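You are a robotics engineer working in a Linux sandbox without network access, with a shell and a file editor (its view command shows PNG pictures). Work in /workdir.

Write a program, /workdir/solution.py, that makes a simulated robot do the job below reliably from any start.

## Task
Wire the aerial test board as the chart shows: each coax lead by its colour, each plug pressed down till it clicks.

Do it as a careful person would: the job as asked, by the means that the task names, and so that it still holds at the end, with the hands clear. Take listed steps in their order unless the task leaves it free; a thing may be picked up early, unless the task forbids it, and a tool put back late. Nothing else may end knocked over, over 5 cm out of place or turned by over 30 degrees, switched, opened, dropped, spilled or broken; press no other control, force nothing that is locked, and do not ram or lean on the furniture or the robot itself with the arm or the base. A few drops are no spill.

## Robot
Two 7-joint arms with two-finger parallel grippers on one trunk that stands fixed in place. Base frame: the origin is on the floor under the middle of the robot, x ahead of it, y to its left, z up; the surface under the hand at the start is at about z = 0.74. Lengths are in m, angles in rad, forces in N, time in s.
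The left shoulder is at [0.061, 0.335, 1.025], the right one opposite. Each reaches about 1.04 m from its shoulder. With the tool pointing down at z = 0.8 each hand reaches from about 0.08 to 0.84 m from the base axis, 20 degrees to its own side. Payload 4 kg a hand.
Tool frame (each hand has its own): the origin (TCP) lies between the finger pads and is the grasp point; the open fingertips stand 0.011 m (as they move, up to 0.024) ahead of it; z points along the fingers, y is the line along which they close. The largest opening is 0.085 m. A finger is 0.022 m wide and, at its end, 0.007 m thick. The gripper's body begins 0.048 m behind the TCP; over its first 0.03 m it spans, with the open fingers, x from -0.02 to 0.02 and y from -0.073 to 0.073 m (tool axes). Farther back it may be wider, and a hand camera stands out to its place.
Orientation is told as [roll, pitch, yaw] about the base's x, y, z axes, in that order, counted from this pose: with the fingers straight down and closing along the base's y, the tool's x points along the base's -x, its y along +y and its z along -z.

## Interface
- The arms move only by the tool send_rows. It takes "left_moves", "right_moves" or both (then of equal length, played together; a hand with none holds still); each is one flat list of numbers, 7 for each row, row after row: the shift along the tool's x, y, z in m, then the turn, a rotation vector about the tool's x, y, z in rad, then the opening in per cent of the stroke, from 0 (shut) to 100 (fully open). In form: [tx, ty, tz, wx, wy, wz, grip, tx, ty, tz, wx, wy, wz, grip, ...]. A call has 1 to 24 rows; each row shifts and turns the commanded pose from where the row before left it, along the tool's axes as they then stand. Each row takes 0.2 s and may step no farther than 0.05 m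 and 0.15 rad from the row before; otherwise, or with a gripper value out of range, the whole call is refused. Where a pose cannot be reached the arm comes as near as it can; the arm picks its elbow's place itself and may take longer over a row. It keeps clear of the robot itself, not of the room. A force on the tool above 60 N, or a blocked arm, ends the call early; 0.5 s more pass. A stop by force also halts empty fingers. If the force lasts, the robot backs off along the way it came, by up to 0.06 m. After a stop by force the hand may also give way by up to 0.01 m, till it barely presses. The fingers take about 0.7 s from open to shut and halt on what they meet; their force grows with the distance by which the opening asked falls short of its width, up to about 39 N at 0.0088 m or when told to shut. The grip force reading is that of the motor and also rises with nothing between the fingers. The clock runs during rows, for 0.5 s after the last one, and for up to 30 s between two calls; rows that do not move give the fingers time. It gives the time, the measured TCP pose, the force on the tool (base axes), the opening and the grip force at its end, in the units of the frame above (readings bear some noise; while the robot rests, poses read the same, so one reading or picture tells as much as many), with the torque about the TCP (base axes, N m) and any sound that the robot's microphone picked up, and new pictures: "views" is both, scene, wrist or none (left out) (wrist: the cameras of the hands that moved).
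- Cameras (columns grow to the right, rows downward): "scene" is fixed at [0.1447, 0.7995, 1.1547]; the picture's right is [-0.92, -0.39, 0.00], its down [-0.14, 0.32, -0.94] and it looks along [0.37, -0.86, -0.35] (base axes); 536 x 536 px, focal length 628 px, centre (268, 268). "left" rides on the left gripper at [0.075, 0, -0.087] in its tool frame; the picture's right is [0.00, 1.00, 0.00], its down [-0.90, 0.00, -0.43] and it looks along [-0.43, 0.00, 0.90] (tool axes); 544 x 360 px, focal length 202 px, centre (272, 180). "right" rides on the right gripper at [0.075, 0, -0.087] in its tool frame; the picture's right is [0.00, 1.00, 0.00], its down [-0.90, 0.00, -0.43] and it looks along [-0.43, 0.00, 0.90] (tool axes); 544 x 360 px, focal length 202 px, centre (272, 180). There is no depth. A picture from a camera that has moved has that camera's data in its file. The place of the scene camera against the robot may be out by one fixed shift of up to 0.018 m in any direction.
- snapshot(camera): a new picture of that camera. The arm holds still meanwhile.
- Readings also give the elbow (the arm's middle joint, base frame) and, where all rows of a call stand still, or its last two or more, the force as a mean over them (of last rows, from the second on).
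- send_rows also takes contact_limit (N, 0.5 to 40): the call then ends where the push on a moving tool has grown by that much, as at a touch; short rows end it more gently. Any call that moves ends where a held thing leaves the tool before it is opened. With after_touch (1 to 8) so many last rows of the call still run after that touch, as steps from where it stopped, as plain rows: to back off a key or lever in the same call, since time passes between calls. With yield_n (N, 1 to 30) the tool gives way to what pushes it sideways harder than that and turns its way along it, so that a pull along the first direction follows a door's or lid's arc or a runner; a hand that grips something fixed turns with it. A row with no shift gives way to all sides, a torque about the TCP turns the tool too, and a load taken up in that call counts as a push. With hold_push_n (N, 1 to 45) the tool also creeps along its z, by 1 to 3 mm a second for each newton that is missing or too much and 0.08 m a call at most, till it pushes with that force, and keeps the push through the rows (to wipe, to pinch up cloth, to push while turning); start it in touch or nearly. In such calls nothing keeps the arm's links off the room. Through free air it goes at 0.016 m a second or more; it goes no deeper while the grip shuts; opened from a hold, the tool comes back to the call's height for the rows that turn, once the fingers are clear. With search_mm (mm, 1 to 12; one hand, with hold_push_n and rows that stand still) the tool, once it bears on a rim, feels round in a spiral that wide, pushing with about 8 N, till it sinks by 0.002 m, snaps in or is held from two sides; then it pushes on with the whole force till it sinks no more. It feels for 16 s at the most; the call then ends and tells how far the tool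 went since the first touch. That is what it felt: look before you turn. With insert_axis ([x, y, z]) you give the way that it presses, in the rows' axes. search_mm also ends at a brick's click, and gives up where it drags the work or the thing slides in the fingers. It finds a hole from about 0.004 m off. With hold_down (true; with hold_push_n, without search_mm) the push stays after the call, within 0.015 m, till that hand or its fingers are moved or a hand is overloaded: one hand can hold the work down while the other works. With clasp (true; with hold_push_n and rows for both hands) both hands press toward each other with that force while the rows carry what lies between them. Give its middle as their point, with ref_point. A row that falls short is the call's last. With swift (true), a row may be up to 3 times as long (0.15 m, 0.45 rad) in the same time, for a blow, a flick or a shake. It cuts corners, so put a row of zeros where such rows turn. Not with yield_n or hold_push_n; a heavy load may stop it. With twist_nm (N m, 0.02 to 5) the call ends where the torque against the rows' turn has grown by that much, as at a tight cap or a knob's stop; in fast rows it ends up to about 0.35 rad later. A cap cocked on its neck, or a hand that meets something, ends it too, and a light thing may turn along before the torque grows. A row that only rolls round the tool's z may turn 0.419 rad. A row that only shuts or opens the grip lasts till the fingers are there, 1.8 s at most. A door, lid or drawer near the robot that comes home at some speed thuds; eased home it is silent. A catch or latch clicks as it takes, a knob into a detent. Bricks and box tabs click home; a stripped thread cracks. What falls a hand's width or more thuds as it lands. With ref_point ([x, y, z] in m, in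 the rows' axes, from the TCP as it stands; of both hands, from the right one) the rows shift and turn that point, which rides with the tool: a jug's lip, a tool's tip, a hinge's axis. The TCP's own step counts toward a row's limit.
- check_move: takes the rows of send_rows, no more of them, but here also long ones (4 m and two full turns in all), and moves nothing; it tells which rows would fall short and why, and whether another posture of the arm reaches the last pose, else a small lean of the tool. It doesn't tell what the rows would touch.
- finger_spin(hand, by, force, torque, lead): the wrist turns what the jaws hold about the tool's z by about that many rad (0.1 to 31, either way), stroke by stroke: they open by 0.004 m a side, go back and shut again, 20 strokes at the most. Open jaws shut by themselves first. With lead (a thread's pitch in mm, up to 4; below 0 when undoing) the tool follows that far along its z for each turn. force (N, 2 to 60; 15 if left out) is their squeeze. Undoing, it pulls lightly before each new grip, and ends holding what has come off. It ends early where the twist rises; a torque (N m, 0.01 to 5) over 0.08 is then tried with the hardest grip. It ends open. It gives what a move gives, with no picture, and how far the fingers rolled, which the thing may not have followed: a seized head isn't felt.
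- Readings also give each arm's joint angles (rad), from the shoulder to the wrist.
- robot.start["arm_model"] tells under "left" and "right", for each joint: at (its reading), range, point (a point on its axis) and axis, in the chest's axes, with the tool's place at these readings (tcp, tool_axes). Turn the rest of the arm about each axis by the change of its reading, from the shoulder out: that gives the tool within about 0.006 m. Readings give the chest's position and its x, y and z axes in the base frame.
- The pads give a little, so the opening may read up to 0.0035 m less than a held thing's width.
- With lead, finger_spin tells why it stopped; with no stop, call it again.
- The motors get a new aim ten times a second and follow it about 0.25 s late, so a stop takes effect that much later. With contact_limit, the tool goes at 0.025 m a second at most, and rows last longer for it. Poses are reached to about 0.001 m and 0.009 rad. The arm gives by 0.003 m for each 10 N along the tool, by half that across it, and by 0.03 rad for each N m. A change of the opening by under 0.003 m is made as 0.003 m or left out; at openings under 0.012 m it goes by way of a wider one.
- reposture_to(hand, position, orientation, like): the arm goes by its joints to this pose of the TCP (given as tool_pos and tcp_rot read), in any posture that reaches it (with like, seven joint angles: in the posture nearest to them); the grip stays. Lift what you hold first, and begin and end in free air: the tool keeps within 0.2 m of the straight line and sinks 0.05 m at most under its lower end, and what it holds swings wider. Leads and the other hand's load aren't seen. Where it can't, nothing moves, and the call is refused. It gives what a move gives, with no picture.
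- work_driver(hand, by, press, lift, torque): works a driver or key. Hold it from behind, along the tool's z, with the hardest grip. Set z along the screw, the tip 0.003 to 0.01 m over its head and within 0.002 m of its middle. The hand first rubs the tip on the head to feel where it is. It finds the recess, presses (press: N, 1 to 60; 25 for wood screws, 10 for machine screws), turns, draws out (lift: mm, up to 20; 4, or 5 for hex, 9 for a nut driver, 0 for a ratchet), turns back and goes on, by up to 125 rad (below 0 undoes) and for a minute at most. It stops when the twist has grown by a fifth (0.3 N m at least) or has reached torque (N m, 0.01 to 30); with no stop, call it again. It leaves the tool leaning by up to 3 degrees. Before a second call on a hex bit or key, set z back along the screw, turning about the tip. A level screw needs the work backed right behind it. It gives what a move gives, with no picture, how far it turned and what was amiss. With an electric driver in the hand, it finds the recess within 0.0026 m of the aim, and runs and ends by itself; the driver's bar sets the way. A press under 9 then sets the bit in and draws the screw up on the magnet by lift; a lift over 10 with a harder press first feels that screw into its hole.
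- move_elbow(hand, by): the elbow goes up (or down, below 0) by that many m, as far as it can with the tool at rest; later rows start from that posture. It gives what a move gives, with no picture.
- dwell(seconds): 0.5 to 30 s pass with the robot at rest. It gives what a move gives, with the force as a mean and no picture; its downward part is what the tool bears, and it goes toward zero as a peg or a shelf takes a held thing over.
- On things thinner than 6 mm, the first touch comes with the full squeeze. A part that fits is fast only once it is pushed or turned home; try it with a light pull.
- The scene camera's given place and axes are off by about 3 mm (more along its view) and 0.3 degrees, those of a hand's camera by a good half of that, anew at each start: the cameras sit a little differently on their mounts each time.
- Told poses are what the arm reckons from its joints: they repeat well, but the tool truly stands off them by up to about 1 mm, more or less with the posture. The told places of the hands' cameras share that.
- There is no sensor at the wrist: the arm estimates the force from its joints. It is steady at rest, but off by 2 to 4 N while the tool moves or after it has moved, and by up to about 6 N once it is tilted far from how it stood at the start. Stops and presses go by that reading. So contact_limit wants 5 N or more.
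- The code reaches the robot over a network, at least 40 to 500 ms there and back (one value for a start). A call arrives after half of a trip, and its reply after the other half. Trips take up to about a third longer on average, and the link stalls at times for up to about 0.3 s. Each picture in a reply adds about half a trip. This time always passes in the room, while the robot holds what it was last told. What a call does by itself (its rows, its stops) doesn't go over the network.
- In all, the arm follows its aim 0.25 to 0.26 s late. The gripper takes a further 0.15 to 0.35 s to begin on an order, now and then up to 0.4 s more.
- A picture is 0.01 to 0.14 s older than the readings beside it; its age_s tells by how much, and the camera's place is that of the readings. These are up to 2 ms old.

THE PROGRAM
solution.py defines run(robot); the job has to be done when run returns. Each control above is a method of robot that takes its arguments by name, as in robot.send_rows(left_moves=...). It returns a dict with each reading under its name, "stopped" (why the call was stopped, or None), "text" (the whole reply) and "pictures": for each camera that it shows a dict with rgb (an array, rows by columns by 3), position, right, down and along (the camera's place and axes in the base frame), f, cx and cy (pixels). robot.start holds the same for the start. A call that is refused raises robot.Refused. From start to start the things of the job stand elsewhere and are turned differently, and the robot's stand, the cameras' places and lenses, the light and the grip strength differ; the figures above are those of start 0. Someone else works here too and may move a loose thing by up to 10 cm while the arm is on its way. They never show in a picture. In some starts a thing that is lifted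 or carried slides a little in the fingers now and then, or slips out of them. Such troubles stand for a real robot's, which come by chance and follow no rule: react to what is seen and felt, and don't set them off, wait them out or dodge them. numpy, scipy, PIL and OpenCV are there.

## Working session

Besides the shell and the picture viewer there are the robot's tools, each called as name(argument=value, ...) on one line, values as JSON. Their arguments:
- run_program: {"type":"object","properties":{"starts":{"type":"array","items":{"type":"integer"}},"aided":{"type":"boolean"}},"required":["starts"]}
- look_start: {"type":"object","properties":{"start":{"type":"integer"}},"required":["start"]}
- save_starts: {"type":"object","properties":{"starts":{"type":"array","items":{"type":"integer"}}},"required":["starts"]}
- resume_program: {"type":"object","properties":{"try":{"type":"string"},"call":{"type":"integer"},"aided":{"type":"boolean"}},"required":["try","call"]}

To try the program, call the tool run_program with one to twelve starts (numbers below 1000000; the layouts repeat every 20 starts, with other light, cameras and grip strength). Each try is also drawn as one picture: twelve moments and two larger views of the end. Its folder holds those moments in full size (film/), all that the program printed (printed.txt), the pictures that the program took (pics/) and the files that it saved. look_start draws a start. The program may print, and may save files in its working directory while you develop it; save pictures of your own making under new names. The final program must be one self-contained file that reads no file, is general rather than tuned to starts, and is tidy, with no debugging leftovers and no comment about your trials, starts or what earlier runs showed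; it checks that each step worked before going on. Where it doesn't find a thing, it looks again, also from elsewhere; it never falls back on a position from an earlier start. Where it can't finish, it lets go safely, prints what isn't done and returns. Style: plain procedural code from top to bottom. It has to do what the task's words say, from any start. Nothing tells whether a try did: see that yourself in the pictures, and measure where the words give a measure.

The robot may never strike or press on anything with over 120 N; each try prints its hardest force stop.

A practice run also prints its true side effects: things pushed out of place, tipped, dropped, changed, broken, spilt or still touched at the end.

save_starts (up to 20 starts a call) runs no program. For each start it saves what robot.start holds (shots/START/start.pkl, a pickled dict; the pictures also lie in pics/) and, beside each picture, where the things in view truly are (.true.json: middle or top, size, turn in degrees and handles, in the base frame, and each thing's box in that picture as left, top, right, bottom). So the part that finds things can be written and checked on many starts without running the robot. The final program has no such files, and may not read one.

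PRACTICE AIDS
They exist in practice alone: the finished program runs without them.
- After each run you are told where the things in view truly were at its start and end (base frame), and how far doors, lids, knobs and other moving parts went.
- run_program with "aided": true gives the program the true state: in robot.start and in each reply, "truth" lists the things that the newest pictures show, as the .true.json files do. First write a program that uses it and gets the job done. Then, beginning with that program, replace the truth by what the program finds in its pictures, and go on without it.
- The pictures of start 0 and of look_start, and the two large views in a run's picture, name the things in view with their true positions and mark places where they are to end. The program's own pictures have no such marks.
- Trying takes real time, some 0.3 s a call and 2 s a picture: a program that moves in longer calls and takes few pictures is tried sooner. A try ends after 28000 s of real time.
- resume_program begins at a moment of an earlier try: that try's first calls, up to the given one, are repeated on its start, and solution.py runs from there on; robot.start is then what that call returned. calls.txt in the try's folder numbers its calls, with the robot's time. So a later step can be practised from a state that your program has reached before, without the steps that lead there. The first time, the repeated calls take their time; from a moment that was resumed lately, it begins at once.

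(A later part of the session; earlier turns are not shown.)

```bash
cd /workdir; cat src/c_arm.py
```

```text
# ---------------------------------------------------------------- the arms and the room around them

def arm_model(start, hand):
    """An arm as three links that stand in line when all its joints read zero."""
    model = start["arm_model"][hand]
    points = np.vstack([model["point"], model["tcp"]]) + start["chest position"]
    axes = unit(np.vstack([model["axis"], model["tool_axes"]]))
    for joint in reversed(range(7)):
        undo = turned(axes[joint], -model["at"][joint])
        points[joint + 1:] = points[joint] + (points[joint + 1:] - points[joint]) @ undo.T
        axes[joint + 1:] = axes[joint + 1:] @ undo.T
    upper, fore, last = np.diff(points[1::2, 2])
    return SimpleNamespace(shoulder=np.r_[points[0, :2], points[1, 2]], upper=upper, fore=fore, last=last,
                           signs=np.rint(axes[:7, 1] + axes[:7, 2]), limits=np.array(model["range"]),
                           tool=Rotation.from_matrix(axes[7:].T).as_matrix())


def arm_places(arm, postures):
    """Elbows, wrists, tool positions and tool axes for an array of postures."""
    angles = postures * arm.signs
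    upper = Rotation.from_euler("ZYZ", angles[:, :3]).as_matrix()
    fore = upper @ turned(LEFT, angles[:, 3])
    axes = fore @ Rotation.from_euler("ZYZ", angles[:, 4:]).as_matrix() @ arm.tool
    elbows = arm.shoulder + arm.upper * upper[..., 2]
    wrists = elbows + arm.fore * fore[..., 2]
    return elbows, wrists, wrists + arm.last * axes[..., 2], axes


def ball_joint_angles(turns):
    """Both sets of angles about z, y and z that make up each of the rotation matrices."""
    angles = np.stack([np.arctan2(turns[:, 1, 2], turns[:, 0, 2]), np.arccos(np.clip(turns[:, 2, 2], -1, 1)),
                       np.arctan2(turns[:, 2, 1], -turns[:, 2, 0])], 1)
    return angles, angles * [1, -1, 1] + [np.pi, 0, np.pi]


def arm_postures(arm, pose):
    """Postures that give a pose, whatever the joint limits, with the elbow at steps round its circle."""
    span = pose[0] - arm.last * pose[1][:, 2] - arm.shoulder
    cos = (span @ span - arm.upper ** 2 - arm.fore ** 2) / (2 * arm.upper * arm.fore)
    bend = np.arccos(np.clip(cos, -1, 1))
    lead = np.arctan2(arm.fore * np.sin(bend), arm.upper + arm.fore * np.cos(bend))
    along = unit(span)
    outward = turned(along, np.linspace(-1.9, 1.9, 39)) @ unit(UP - along * along[2])
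    x, z = np.sin(lead) * along - np.cos(lead) * outward, np.cos(lead) * along + np.sin(lead) * outward
    upper = np.stack([x, np.cross(z, x), z], -1)
    wrist = (upper @ turned(LEFT, bend)).transpose(0, 2, 1) @ pose[1] @ arm.tool.T
    return wrap(arm.signs * np.vstack([np.c_[first, np.full(len(first), bend), last]
                                       for first in ball_joint_angles(upper) for last in ball_joint_angles(wrist)]))


def finger_balls(gap):
    """The pads at an opening, as balls in the tool frame."""
    return np.array([(end * x, side * (gap / 2 + radius), z, radius) for end in (1, -1) for side in (1, -1)
                     for x, z, radius in ((0.0075, 0.0203, 0.0035), (0.006, 0.011, 0.005), (0.004, -0.002, 0.0075))])


def carried(balls, positions, axes):
    """Balls of the tool frame in the base frame, for one pose or an array of them."""
    centres = positions[..., None, :] + balls[:, :3] @ np.swapaxes(axes, -1, -2)
    return np.concatenate([centres, np.broadcast_to(balls[:, 3:], centres[..., :1].shape)], -1)


def link_balls(arm, postures):
    elbows, wrists = arm_places(arm, postures)[:2]
    centres = np.concatenate([np.linspace(elbows, arm.shoulder, 5, axis=1)[:, :2], np.linspace(elbows, wrists, 5, axis=1)[:, 1:4]], 1)
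    return np.concatenate([centres, np.full(centres[..., :1].shape, 0.06)], -1)


def arm_balls(arm, postures):
    """The whole arm with its open hand, for an array of postures."""
    hand = np.vstack([HAND_BALLS, finger_balls(STROKE), [(0, side * 0.055, -0.03, 0.02) for side in (1, -1)]])
    return np.concatenate([link_balls(arm, postures), carried(hand, *arm_places(arm, postures)[2:])], 1)


def ball_gaps(balls, others):
    """For each ball, the distance to the nearest of the others."""
    gaps = (cdist(balls[..., :3].reshape(-1, 3), others[:, :3]) - others[:, 3]).min(1, initial=1.0)
    return gaps.reshape(balls.shape[:-1]) - balls[..., 3]


def clearance(job, hand, balls):
    """For each set of balls, the least distance from anything solid; the other arm is at its rest."""
    u, v, z = np.moveaxis(from_base(job.board, balls[..., :3]), -1, 0)
    gaps = [z, BACK_WALL - u, v - RIGHT_WALL, np.maximum(LEFT_EDGE - v, z - 0.3)]
    for u0, u1, v0, v1, top in BOXES.values():
        gaps.append(np.sqrt((u - u.clip(u0, u1)) ** 2 + (v - v.clip(v0, v1)) ** 2 + (z - top).clip(0) ** 2))
    x, y, _ = np.moveaxis(from_base(job.chart, balls[..., :3]), -1, 0)
    gaps.append(np.max([z * np.sin(CHART_LEAN) - x * np.cos(CHART_LEAN), np.abs(y) - CHART_HALF_WIDTH,
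                        z - CHART_LENGTH * np.cos(CHART_LEAN)], 0))
    standing = [(*(socket_top(job, name) + height * UP), PLUG_RADIUS) for name in job.seated for height in (0.006, 0.02, 0.034)]
    others = np.vstack([TRUNK_BALLS, job.idle["left" if hand == "right" else "right"]] + standing)
    return np.minimum(np.min(gaps, 0) - balls[..., 3], ball_gaps(balls, others)).min(-1)


def arch(first, last, height, spread):
    """Balls along the arch that a cord stands in between two points, wider where its place is less sure."""
    angle = np.linspace(0, np.pi, 15)[:, None]
    return np.c_[first + (last - first) * (1 - np.cos(angle)) / 2 + height * np.sin(angle) * UP, 0.003 + spread * np.sin(angle)]


def wired_ends(job):
    """For each lead with both plugs in, the two points at which the cord leaves them."""
    return [[socket_top(job, name) + 0.04 * UP for name in ends] for ends in job.wiring.values() if job.seated.issuperset(ends)]


def cord_clearance(job, balls, loose=False):
    """For each set of balls, the least distance from the cords of wired leads and, if asked, of half-wired ones."""
    arches = [np.zeros((0, 4))] + [arch(*ends, 0.105, 0.017) for ends in wired_ends(job)]
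    for colour, ends in job.wiring.items():
        if loose and len(job.seated.intersection(ends)) == 1 and job.hints[colour]:
            anchor = socket_top(job, *job.seated.intersection(ends))
            arches.append(arch(anchor + 0.04 * UP, job.hints[colour][0] + 0.03 * UP, 0.11, 0.03))
    return ball_gaps(balls, np.vstack(arches)).min(-1)


def crossing_cost(job, track):
    """What it costs to take a plug along a track that passes through the arch of a wired lead."""
    chords = np.vstack([np.linspace(*ends, 15)[:, :2] for ends in wired_ends(job)] + [(9, 9)])
    return 6 * ramp(cdist(track[:, :2], chords).min(), 0.035, 0.01)


def free_postures(job, hand, stance):
    """The postures for a stance that keep off the joint limits and the room, and what each costs."""
    arm = job.arms[hand]
    postures = arm_postures(arm, pose_of(stance))
    slack = np.minimum(postures - arm.limits[:, 0], arm.limits[:, 1] - postures).min(1)
    postures, slack = postures[slack > 0.1], slack[slack > 0.1]
    if len(postures) == 0:
        return postures, slack
    gaps = clearance(job, hand, link_balls(arm, postures))
    costs = ramp(slack, 0.45, 0.1) ** 2 + ramp(gaps, 0.12, 0.03) ** 2 + ramp(np.abs(postures[:, [1, 5]]), 0.35, 0).sum(1) ** 2
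    return postures[gaps > 0.03], costs[gaps > 0.03]


def route_postures(job, hand, stances, unbroken):
    """The cheapest run of postures through the stances, with no leap in it; or None.

    If unbroken, the arm is at the first stance already; else it has yet to travel there."""
    layers, parents = [joints(job, hand)[None]], []
    totals = np.zeros(1)
    for stance in stances:
        postures, costs = free_postures(job, hand, stance)
        if len(postures) == 0:
            return None
        leaps = cdist(postures, layers[-1], "chebyshev")
        if parents or unbroken:
            sums = totals + cdist(postures, layers[-1], "sqeuclidean") * 4 + np.where(leaps > 0.6, np.inf, 0)
        else:
            sums = totals + 2 * leaps ** 2
        totals = sums.min(1) + 0.3 * costs
        if np.isinf(totals.min()):
            return None
        layers.append(postures)
        parents.append(sums.argmin(1))
    index, run = totals.argmin(), []
    for postures, parent in zip(layers[::-1], parents[::-1]):
        run.append(postures[index])
        index = parent[index]
    return np.array(run[::-1])


# ---------------------------------------------------------------- moving

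def joints(job, hand):
    return np.array(job.reply[hand + "_joint angles"])


def measured_pose(job, hand):
    return np.array(job.reply[hand + "_tool_pos"]), tool_axes(*job.reply[hand + "_tcp_rot"])


def listen(job, reply):
    """Count the clicks of plugs that go home and the pops of plugs that come out."""
    sounds = " ".join(line for line in reply["text"].splitlines() if line.startswith("heard"))
    job.clicks += sounds.count("snap")
    job.pops += sounds.count("pop")


def take_note(job, hand, reply, aim):
    """Keep a call's reply and the pose that the hand is now commanded to."""
    job.reply = reply
    job.aims[hand] = measured_pose(job, hand) if reply["stopped"] else aim
    listen(job, reply)


def move(job, hand, stance, gap, still=0, step=0.025, **options):
    """Go a short, straight way with the fingers asked to this gap, then stand for some rows."""
    (position, axes), aim = job.aims[hand], pose_of(stance)
    shift, spin = aim[0] - position, turn_between(axes, aim[1])
    count = 1 + int(max(np.linalg.norm(shift) / step, np.linalg.norm(spin) / 0.12))
    rows = []
    for _ in range(count):
        rows.append([*(axes.T @ shift / count), *(spin / count), 100 * gap / STROKE])
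        axes = axes @ Rotation.from_rotvec(spin / count).as_matrix()
    rows += [[0] * 6 + [100 * gap / STROKE]] * still
    for first in range(0, len(rows), 24):
        moves = {hand + "_moves": np.ravel(rows[first:first + 24]).tolist()}
        take_note(job, hand, job.robot.send_rows(**moves, **options), aim)
        if job.reply["stopped"]:
            return False
    return True


def set_fingers(job, hand, gap, rows=3):
    moves = {hand + "_moves": [0, 0, 0, 0, 0, 0, 100 * gap / STROKE] * rows}
    take_note(job, hand, job.robot.send_rows(**moves), job.aims[hand])
    return job.reply[hand + "_finger_gap"]


def swing(job, hand, pose, posture):
    """Go to a pose by the joints.  Returns whether the robot found a way there."""
    try:
        reply = job.robot.reposture_to(hand=hand, position=pose[0].tolist(), orientation=tool_angles(pose[1]).tolist(),
                                       like=posture.tolist())
    except job.robot.Refused:
        return False
    take_note(job, hand, reply, pose)
    if reply["stopped"]:
        raise RuntimeError(f"the {hand} arm was stopped: {reply['stopped']}")
    return True


def joint_line(start, end, step):
    return np.linspace(start, end, 2 + int(np.abs(end - start).max() / step))


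def way_flaws(job, hand, way):
    """How much nearer than it should an empty hand comes to solid things, and to cords, on a way by the joints."""
    arm = job.arms[hand]
    line = np.vstack([joint_line(first, last, 0.05) for first, last in zip(way, way[1:])])
    balls, (elbows, _, positions, _) = arm_balls(arm, line), arm_places(arm, line)
    own = np.linalg.norm(np.linspace(arm.shoulder, elbows, 5) - positions, axis=2).min(0) - 0.15
    own = np.minimum(own, CEILING - positions[:, 2])
    from_ends = cdist(positions, positions[[0, -1]])
    return [max(0, (np.minimum(0.035, (gaps[[0, -1]] - 0.005 + 0.1 * from_ends).min(1)) - gaps).max())
            for gaps in (np.minimum(clearance(job, hand, balls), own), cord_clearance(job, balls, True))]


def free_way(job, hand, posture, attempt):
    """Postures that lead an empty hand to the given one, round whatever is in the way.  Later attempts take other ways."""
    arm, start, dice = job.arms[hand], joints(job, hand), np.random.default_rng(attempt)
    ways = [np.array([start, posture])] * (attempt < 2)
    for spread in np.linspace(0.1 + 0.1 * attempt, 0.9, 500):
        way = np.linspace(start, posture, dice.integers(3, 5))
        way[1:-1] += dice.normal(0, spread, 7) + dice.normal(0, spread / 2, way[1:-1].shape)
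        way[1:-1] = way[1:-1].clip(arm.limits[:, 0] + 0.15, arm.limits[:, 1] - 0.15)
        ways.append(way)
    best, least = None, np.inf
    for way in sorted(ways, key=lambda way: np.abs(np.diff(way, axis=0)).max(1).sum() + 0.3 * len(way)):
        solid, cords = way_flaws(job, hand, way)
        if solid < 0.01 and 3 * solid + cords < least:
            best, least = way, 3 * solid + cords
        if least == 0:
            break
    return best


def travel(job, hand, stance, posture):
    """Take an empty hand to a stance.  If the robot refuses a swing, try shorter ones and other ways."""
    for attempt in range(5):
        way = free_way(job, hand, posture, attempt)
        if way is not None:
            stops = np.vstack([joint_line(first, last, 0.5 if attempt else 1.1)[1:] for first, last in zip(way, way[1:])])
            poses = list(zip(*arm_places(job.arms[hand], stops)[2:]))[:-1] + [pose_of(stance)]
            if all(swing(job, hand, pose, stop) for pose, stop in zip(poses, stops)):
                return
    raise RuntimeError(f"the {hand} arm has no free way")


def go_to(job, hand, stance):
    postures, costs = free_postures(job, hand, stance)
    if len(postures) == 0:
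        raise RuntimeError(f"the {hand} arm does not reach")
    leaps = np.abs(postures - joints(job, hand))
    travel(job, hand, stance, postures[(leaps.max(1) + 0.2 * leaps.sum(1) + 1.5 * costs).argmin()])


def follow(job, hand, corners):
    """Carry the hand from the first corner, where it is, along the others, in as few swings as keep near them.

    Where there is no swing, the hand goes on in rows."""
    arm, stances = job.arms[hand], route(corners)
    postures = route_postures(job, hand, stances, True)
    marks = np.array([(0, 0, 0.02, 0), (0.08, 0, -0.1, 0), (0, 0.07, -0.07, 0)])
    track = np.array([carried(marks, *pose_of(stance)).ravel() for stance in route(corners, 0.006)])

    def keeps_near(posture):
        places = arm_places(arm, joint_line(joints(job, hand), posture, 0.05))[2:]
        strays = cdist(carried(marks, *places).reshape(len(places[0]), -1), track).min(1)
        return strays.max() < 0.035 and np.abs(posture - joints(job, hand)).max() < 1.2

    index = 0
    while index < len(stances) - 1:
        index += 1
        while index < len(stances) - 1 and postures is not None and keeps_near(postures[index + 1]):
            index += 1
        if postures is None or not swing(job, hand, pose_of(stances[index]), postures[index]):
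            if not move(job, hand, stances[index], 0):
                raise RuntimeError(f"the {hand} arm cannot follow the way")


def rest(job, hand):
    """Bring a hand up to its own side, out of the other's way."""
    if np.linalg.norm(measured_pose(job, hand)[0] - REST[hand][:3]) > 0.01:
        go_to(job, hand, REST[hand])
    job.idle[hand] = arm_balls(job.arms[hand], joints(job, hand)[None])[0]


def take_turn(job, hand):
    rest(job, "left" if hand == "right" else "right")


def snapshot(job, hand):
    reply = job.robot.snapshot(camera=hand)
    listen(job, reply)
    return remounted(develop(reply["pictures"][hand]), job.mounts[hand])


def look(job, hand, eye, pitch=0.0, yaw=0.0):
    """A view from this place of the camera, or from above it where the hand has no room there."""
    take_turn(job, hand)
    for rise in (0, 0.03, 0.06, 0.1, 0.15):
        axes = tool_axes(0, pitch, yaw)
        stance = np.r_[eye + rise * UP - axes @ CAMERA, pitch, yaw]
        balls = carried(np.vstack([HAND_BALLS, finger_balls(STROKE)]), stance[:3], axes)
        if clearance(job, hand, balls) > 0.03 and cord_clearance(job, balls, True) > 0.01:
            break
    else:
        raise RuntimeError(f"the {hand} hand has no room to look")
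    go_to(job, hand, stance)
    return snapshot(job, hand)
```

```bash
cd /workdir; sed -n 1,350p src/d_job.py
```

```text
# ---------------------------------------------------------------- finding the board, the chart and the plugs

def side_of(point):
    return "left" if point[1] > 0 else "right"


def find_board(job):
    """Find the board, then measure it and the cameras' mounts on its sockets.  Returns the views taken."""
    views = [(hand, develop(job.robot.start["pictures"][hand])) for hand in HANDS]
    board, score = match_board([view for _, view in views])
    for eye in ((0.4, 0.05, 1.15), (0.4, -0.15, 1.15), (0.4, 0.25, 1.15)):
        if score < 0.55:
            hand = side_of(eye)
            views.append((hand, look(job, hand, np.array(eye))))
            board, score = match_board([views[-1][1]])
    if score < 0.55:
        raise RuntimeError("the board was not found")
    job.board, job.chart = board, np.r_[to_base(board, (0.2, 0, 0))[:2], board[2]]
    for hand in HANDS:
        for turn in (0, 1, -1, 0.5, -0.5):
            yaw = board[2] + 0.85 * turn
            views.append((hand, look(job, hand, to_base(board, (0.05, 0, 0.26)) - 0.03 * heading(yaw), 0, yaw)))
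            if turn not in (0, 1):
                job.board, mounts, counts = fit_board(board, views)
                if counts[hand] >= 18:
                    break
        if counts[hand] < 8:
            raise RuntimeError("the sockets were not found")
    job.mounts = mounts
    return [remounted(view, mounts[hand]) for hand, view in views]


def read_chart(job):
    """Find where the chart stands and which sockets each lead joins."""
    middle = to_base(job.board, (0.25, 0, 0))
    for u, v, height in ((0.02, 0, 0.29), (0, -0.08, 0.33), (0, 0.08, 0.33), (0.05, 0, 0.26), (-0.06, 0, 0.3)):
        view = look(job, "right", to_base(job.board, (u, v, height)), -0.88, job.board[2])
        chart, score = match_chart([view], (*middle[:2], job.board[2]), (0.12, 0.25, 0.4))
        wiring = read_wiring(view, chart) if score > 0.5 else None
        if wiring:
            job.chart = chart
            job.wiring = wiring
            return
    raise RuntimeError("the chart could not be read")


def plug_spots(job, views, colour):
    """Places on the table where the views show something as thick as a plug in this colour, the plainest first."""
    points = np.vstack([table_clutter(job, view, colour)[::3] for view in views])
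    points, spots = points[(points[:, 2] > 0.011) & (points[:, 2] < 0.022), :2], []
    while len(points) > 4 and len(spots) < 2:
        near = cdist(points[::1 + len(points) // 200], points) < 0.06
        near = near[near.sum(1).argmax()]
        spots.append(np.r_[points[near].mean(0), TABLE])
        points = points[~near]
    return spots


def survey(job, colour, tries):
    """Look for a lead's loose plugs, first where they are thought to be.  Returns them and what lies on the table there."""
    bench = [to_base(job.board, (u, v, 0)) for u, v in ((0, 0.35), (0, -0.33), (-0.08, 0), (0.1, 0), (0.15, 0.4), (0.15, -0.35),
                                                       (-0.15, 0.3), (-0.15, -0.3))]
    spots, visited = job.hints[colour] + bench, []
    while spots and len(visited) < tries:
        spot = spots.pop(0)
        if any(np.linalg.norm(spot - other) < 0.04 for other in visited):
            continue
        visited.append(spot)
        u, v, _ = from_base(job.board, spot)
        middle = to_base(job.board, (max(u - 0.035, -0.13), np.clip(v, RIGHT_WALL + 0.19, LEFT_EDGE - 0.1), 0.26))
        try:
            views = [look(job, side_of(middle), middle + aside * LEFT) for aside in (0.07, -0.07)]
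        except RuntimeError:
            continue
        plugs = find_plugs(job, views, colour)
        near = [plug for plug in plugs if np.linalg.norm((plug.middle - spot)[:2]) < 0.1]
        if near:
            return near, {other: table_clutter(job, views[1], other) for other in HUES}
        spots = [np.r_[plug.middle[:2], TABLE] for plug in plugs] + plug_spots(job, views, colour)[:1] + spots
    return [], {}


# ---------------------------------------------------------------- planning

def without(job, name):
    """The job as it stands with this socket empty."""
    return SimpleNamespace(**{**vars(job), "seated": job.seated - {name}})


def holding(lean, tip, dip, yaw):
    """The stance that puts a held plug's tip at a point, dipped by an angle and pointing against the yaw."""
    axis = plug_axis(yaw + np.pi, dip)
    corner = tip - GRIP_BACK * axis + GRIP_DEPTH * plug_axis(yaw + np.pi, dip + np.pi / 2)
    return np.r_[corner - tool_axes(0, lean - dip, yaw) @ FINGER_CORNER, lean - dip, yaw]


def grasp_yaws(plug):
    """The yaws at which the fingers can close on a plug."""
    yaws = [bearing(-plug.axis)]
    if -plug.axis[2] > np.sin(STEEP):
        yaws += [yaw for yaw in YAWS if abs(plug.axis @ heading(yaw + np.pi / 2)) < 0.3]
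    return yaws


def grasp_stance(plug, lean, yaw, away=0.0):
    """The stance that grips a plug, or the one so far back on the way to it."""
    dip = np.arctan2(-plug.axis[2], -plug.axis @ heading(yaw))
    tip = plug.middle + PLUG_MIDDLE * plug_axis(yaw + np.pi, dip) + away * plug_axis(yaw + np.pi, (dip - np.pi) / 2)
    return holding(lean, tip, dip, yaw)


def over_socket(job, name, lean, yaw, height):
    return holding(lean, socket_top(job, name) + height * UP, np.pi / 2, yaw)


def stance_cost(job, hand, stance, gap):
    """How tight a stance is for the hand and the arm; infinite where it cannot be taken."""
    body, fingers = carried(HAND_BALLS, *pose_of(stance)), carried(finger_balls(gap), *pose_of(stance))
    room = clearance(job, hand, body)
    if room < 0.003 or clearance(job, hand, fingers) < 0.0003:
        return np.inf
    costs = free_postures(job, hand, stance)[1]
    pressed = max(0, -cord_clearance(job, np.vstack([body, fingers])))
    return 2 * ramp(room, 0.025, 0.003) + 200 * pressed + costs.min(initial=np.inf) + ramp(len(costs), 16, 0)


def finger_room(plug, yaw, colour, clutter):
    """How far the table is free of leads beside the place where a plug is gripped."""
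    room, grip = 1.0, plug.middle - (GRIP_BACK - PLUG_MIDDLE) * plug.axis
    for other, points in clutter.items():
        along, beside = np.abs((points - grip) @ heading(yaw)), np.abs((points - grip) @ heading(yaw + np.pi / 2))
        room = beside[(along < 0.011) & (beside > (0.013 if other == colour else 0.008))].min(initial=room)
    return room if grip[2] < TABLE + 0.03 else 1.0


def seat_costs(job, hand, lean, name):
    """What it costs to come to a socket with each of the yaws."""
    seats = [over_socket(job, name, lean, yaw, -PIN_LENGTH - 0.002) for yaw in YAWS]
    return np.array([stance_cost(job, hand, seat, 0.03) + stance_cost(job, hand, drawn_back(seat, 0.06), 0.03) / 2 for seat in seats])


def drawn_back(stance, distance):
    return shifted(stance, -distance * pose_of(stance)[1][:, 2])


def cord_costs(bearings):
    """What it costs, by yaw and bearing, that the cord has to leave the socket past the hand."""
    return 3 * ramp(-np.cos(np.subtract.outer(YAWS, bearings)), 0, 1)


def round_anchor(anchor, start, end, sense, radius):
    """A way from one point to another round a socket, within a radius of it, and the angle that it sweeps."""
    sweep = sense * ((sense * (bearing(end - anchor) - bearing(start - anchor))) % (2 * np.pi))
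    shares = np.linspace(0, 1, 3 + int(abs(sweep) / 0.8))[:-1]
    radii = np.interp(shares, (0, 1), [np.linalg.norm((point - anchor)[:2]) for point in (start, end)]).clip(0, radius)
    return np.array([anchor + reach * heading(bearing(start - anchor) + share * sweep) for share, reach in zip(shares, radii)]), sweep


def resting_plug(foot, way, side, radius, twist):
    """How a second plug comes to rest when set down this way from a socket, with the cord bent to a side of the hand."""
    return SimpleNamespace(middle=np.r_[(foot + radius * heading(way - 0.15 * side))[:2], resting_height(0.35)],
                           axis=plug_axis(way + twist * side, 0.35))


def landing_costs(job, colour, first, second, clutter):
    """What it costs to set the second plug down and to fetch it, by the side of the cord's bend and the bearing from the first socket."""
    foot, target = np.r_[socket_top(job, first)[:2], TABLE], socket_top(job, second)
    others = np.vstack([points for other, points in clutter.items() if other != colour] + [(9, 9, 0)])
    thick = np.vstack([others[others[:, 2] > 0.01], (9, 9, 0)])
    later = SimpleNamespace(**{**vars(job), "seated": job.seated | {first}})
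    seats = {(hand, lean): seat_costs(later, hand, lean, second) + cord_costs(bearing(foot - target)) for hand in HANDS for lean in LEANS}
    costs = np.full((2, len(BEARINGS)), np.inf)
    for index, way in enumerate(BEARINGS):
        place = foot + np.outer(np.linspace(RESTING_RADII[1], LANDING_RADIUS, 12), heading(way))
        u, v, _ = from_base(job.board, place).T
        edge = min((u - FRONT_EDGE).min(), (LEFT_EDGE - v).min())
        plate = np.maximum(BOXES["plate"][0] - u, np.abs(v) - BOXES["plate"][3]).min()
        if edge < 0.025 or plate < -0.01 or clearance(job, "left", np.c_[place + 0.05 * UP, np.zeros(len(place))][3:]) < 0.049:
            continue
        tracks = [np.linspace(foot, place[0], 12)[3:]] + [round_anchor(foot, place[0], target, sense, 1)[0] for sense in (1, -1)]
        crossings = [crossing_cost(job, np.linspace(track[:-1], track[1:], 8).reshape(-1, 3)) for track in tracks]
        cost = (2 * ramp(edge, 0.08, 0.025) + 4 * ramp(plate, 0.05, -0.01) + ramp(cdist(place[:, :2], others[:, :2]).min(), 0.04, 0)
                + crossings[0] / 3 + min(crossings[1:]) + sum(3 * ramp(np.linalg.norm(place[-1] - tried), 0.15, 0.03) for tried in job.landed[colour]))
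        for row, side in zip(costs, (-1, 1)):
            fetches = []
            for radius, twist in zip(RESTING_RADII, (0.75, 0.95, 0.5)):
                plug = resting_plug(foot, way, side, radius, twist)
                yaw = grasp_yaws(plug)[0]
                fetches.append(4 * ramp(cdist([plug.middle[:2]], thick[:, :2]).min(), 0.045, 0.015) + min(
                    stance_cost(later, hand, grasp_stance(plug, lean, yaw), 0.03) + (seat + 0.5 * np.abs(wrap(YAWS - yaw))).min()
                    + 5 * (hand != side_of(plug.middle)) + 2 * ramp(abs(yaw), 1.7, 2.6) for (hand, lean), seat in seats.items()))
            row[index] = cost + np.clip(fetches, 0, 20).mean()
    return costs


def carry_corners(job, plan):
    """The way of a held plug from just over where it lay to just over its goal."""
    grasp, goal = grasp_stance(plan.plug, plan.lean, plan.side), plan.goal
    lifted, arrived = shifted(grasp, 0.04 * UP), shifted(goal, 0.05 * UP)
    if plan.landing is not None:
        raised = np.r_[plan.plug.middle[:2], TABLE + HANG_HEIGHT + 0.07, plan.tilt, plan.side]
        hanging = plan.landing - HANG_AHEAD * heading(goal[4]) - HANG_ASIDE * heading(goal[4] + plan.bend) + HANG_HEIGHT * UP
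        hanging = np.r_[hanging, plan.tilt, goal[4]]
        low = np.r_[plan.landing + 0.11 * heading(bearing(goal[:3] - plan.landing)) + 0.15 * UP, plan.tilt, goal[4]]
        return [lifted, raised, shifted(hanging, 0.07 * UP), shifted(hanging, -0.03 * UP), low, arrived]
    before = shifted(drawn_back(goal, 0.05), 0.025 * UP)
    points = round_anchor(socket_top(job, plan.anchor), plan.start, before[:3], plan.sense, 0.12 if plan.tilt else 0.09)[0]
    yaws = np.linspace(plan.side, goal[4], len(points) + 1)
    return [lifted, *(np.r_[point[:2], TABLE + 0.16, plan.tilt, yaw] for point, yaw in zip(points, yaws)), before, shifted(goal, 0.03 * UP)]


def socket_goals(job, colour, clutter, chance):
    """The ways to end a carry on a socket's rim: each a hand, its lean and its stance, with a cost.

    For a first plug there is also a cost for each of the bearings at which the second may be set down."""
    goals = []
    for socket, other in (job.wiring[colour], job.wiring[colour][::-1]):
        if socket in job.seated:
            continue
        if other in job.seated:
            cords, landings = cord_costs(bearing(socket_top(job, other) - socket_top(job, socket))), [None] * len(YAWS)
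        else:
            cords, landings = 0, cord_costs(BEARINGS)[:, None] + landing_costs(job, colour, socket, other, clutter) + [chance() for _ in BEARINGS]
        goals += [dict(cost=cost, hand=hand, lean=lean, goal=over_socket(job, socket, lean, yaw, 0), socket=socket, anchor=other,
                       landing=None, landings=row)
                  for hand in HANDS for lean in LEANS
                  for yaw, cost, row in zip(YAWS, seat_costs(job, hand, lean, socket) + cords, landings) if np.isfinite(cost)]
    return goals


def table_goals(job, colour, clutter):
    """The ways to end a carry on the table, at places where a plug is easy to take."""
    others = np.vstack([points[:, :2] for other, points in clutter.items() if other != colour] + [(9, 9)])
    side = np.sign(sum(SOCKETS[name][1] for name in job.wiring[colour]) + 0.1)
    goals = []
    for u in (-0.09, -0.04, 0.01):
        for v in (0.29, 0.37, 0.45, -0.29, -0.37, -0.45):
            tip = to_base(job.board, (u, v, PLUG_RADIUS))
            cost = (stance_cost(job, side_of(tip), holding(LEANS[0], tip, 0, 0), 0.03) + (v * side < 0)
                    + 2 * ramp(cdist([tip[:2] + (0.03, 0)], others).min(), 0.07, 0.02))
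            goals += [dict(cost=cost + abs(lean - SLIGHT_LEANS[1]), hand=hand, lean=lean, goal=holding(lean, tip, 0, 0), socket=None, anchor=None,
                           landing=np.r_[(tip + 0.17 * AHEAD)[:2], TABLE], landings=None)
                      for hand in HANDS for lean in np.r_[LEANS, SLIGHT_LEANS] if np.isfinite(cost)]
    return goals


def cord_bend(job, colour, plug, plugs, yaw, clutter):
    """The way, counted from the hand's yaw, in which the hairpin bend of the cord will lead from the upright plug."""
    if plug.socket:
        return job.bends[plug.socket] - yaw
    points = np.array([other.middle for other in plugs]) if len(plugs) > 1 else clutter[colour]
    along, beside = (points - plug.middle) @ heading(yaw), (points - plug.middle) @ heading(yaw + np.pi / 2)
    return np.copysign(np.pi / 2, np.sign(beside[(np.abs(beside) > 0.012) & (np.hypot(along - 0.04, beside) < 0.14)]).sum())


def grasp_options(job, colour, plugs, clutter, hand, lean):
    """The ways for a hand to take one of the plugs: each a plug, the hand's yaw and its opening, with a cost."""
    options = []
    for plug in plugs:
        for yaw in grasp_yaws(plug):
            room = finger_room(plug, yaw, colour, clutter)
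            gap = np.clip(2 * (room - 0.009), 0.023, 0.032)
            cost = (stance_cost(job, hand, grasp_stance(plug, lean, yaw), gap)
                    + stance_cost(job, hand, grasp_stance(plug, lean, yaw, HOVER), gap) / 2 + 4 * ramp(room, 0.024, 0.014) + 4 * ramp(room, 0.014, 0.01) + 5 * (1 - plug.score)
                    + 2 * abs(plug.axis[2]) + 5 * abs(plug.axis @ heading(yaw + np.pi / 2)))
            if np.isfinite(cost):
                options.append(dict(cost=cost, plug=plug, side=yaw, gap=gap, bend=cord_bend(job, colour, plug, plugs, yaw, clutter)))
    return options


def first_plan(job, plan):
    """Finish the plan for a first plug.  The second only stays where it is set down if the cord bends that way."""
    plan.goal = np.r_[plan.goal[:4], plan.side + wrap(plan.goal[4] - plan.side)]
    if plan.landings is not None:
        side = np.copysign(1, np.sin(plan.bend))
        costs = plan.landings[int(side > 0)] + 10 * ramp(np.abs(wrap(BEARINGS - plan.goal[4] - plan.bend + 0.45 * side)), 0.15, 1.6)
        plan.landing = np.r_[socket_top(job, plan.socket)[:2], TABLE] + LANDING_RADIUS * heading(BEARINGS[costs.argmin()])
        plan.cost += costs.min()


def second_plan(job, plan):
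    """Finish the plan for a second plug.  The hand turns so that the cord never has to pass behind it."""
    anchor, target = socket_top(job, plan.anchor), socket_top(job, plan.socket)
    before = drawn_back(plan.goal, 0.05)[:3]
    sweep = round_anchor(anchor, plan.start, before, plan.sense, 1)[1] + wrap(bearing(target - anchor) - bearing(before - anchor))
    swivel = wrap(bearing(anchor - target) - plan.goal[4]) - wrap(bearing(anchor - plan.start) - plan.side)
    plan.goal = np.r_[plan.goal[:4], plan.side + sweep - swivel]
    stances = route(carry_corners(job, plan)[:-1])
    pressed = -cord_clearance(job, np.array([carried(HAND_BALLS, *pose_of(stance)) for stance in stances[::2]]))
    plan.cost += 0.15 * abs(sweep + swivel) + crossing_cost(job, stances) + 60 * pressed.clip(0).mean()


def all_plans(job, colour, plugs, goals, clutter, chance):
    """Every pair of a grasp and a goal, the cheapest first."""
    grasps = {key: grasp_options(job, colour, plugs, clutter, *key) for key in {(goal["hand"], goal["lean"]) for goal in goals}}
    plans = []
    for goal in goals:
        anchored = goal["anchor"] in job.seated
        for grasp, sense in product(grasps[goal["hand"], goal["lean"]], (1, -1) if anchored else (0,)):
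            plan = SimpleNamespace(**{**grasp, **goal, "cost": grasp["cost"] + goal["cost"]}, start=grasp["plug"].middle, sense=sense, tilt=0)
            (second_plan if anchored else first_plan)(job, plan)
            plan.cost += 0.5 * abs(plan.goal[4] - plan.side) + chance()
            plans.append(plan)
    return sorted((plan for plan in plans if np.isfinite(plan.cost)), key=lambda plan: plan.cost)


def high_over(plan):
    """The stance from which the hand comes down on its plug, clear of the cords."""
    return shifted(grasp_stance(plan.plug, plan.lean, plan.side, HOVER), 0.08 * UP)


def plan_postures(job, plan):
    """The postures in which the arm carries a plan through in one sweep, or None."""
    corners = carry_corners(job, plan)
    if clearance(job, plan.hand, np.array([carried(HAND_BALLS, *pose_of(stance)) for stance in route(corners)])).min() < 0.015:
        return None
    approach = [high_over(plan)] + [grasp_stance(plan.plug, plan.lean, plan.side, away) for away in (HOVER, 0)]
    return route_postures(job, plan.hand, route(approach + corners + [shifted(plan.goal, -0.01 * UP)], 0.04), False)


def choose_plan(job, colour, plugs, goals, clutter, chance):
    """The cheapest plan that an arm can carry through, with the hand upright on the way or else tilted; or None."""
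    for plan, tilt in product(all_plans(job, colour, plugs, goals, clutter, chance)[:100], (0, -0.4)):
        plan.tilt = tilt
        postures = plan_postures(job, plan)
        if postures is not None:
            plan.posture = postures[0]
            return plan
    return None


# ---------------------------------------------------------------- handling

def holds_plug(job, hand):
    return abs(job.reply[hand + "_finger_gap"] - 2 * PLUG_RADIUS) < 0.0015


def aimed_stance(job, hand):
    return np.r_[job.aims[hand][0], tool_angles(job.aims[hand][1])[1:]]


def let_go(job, hand, gap):
    """Open a little, draw back along the fingers and upward, then open wide."""
    set_fingers(job, hand, gap, 5)
    back = drawn_back(aimed_stance(job, hand), 0.045)
    move(job, hand, back, gap, step=0.015)
    move(job, hand, shifted(drawn_back(back, 0.04), 0.06 * UP), gap)
    set_fingers(job, hand, STROKE)
```

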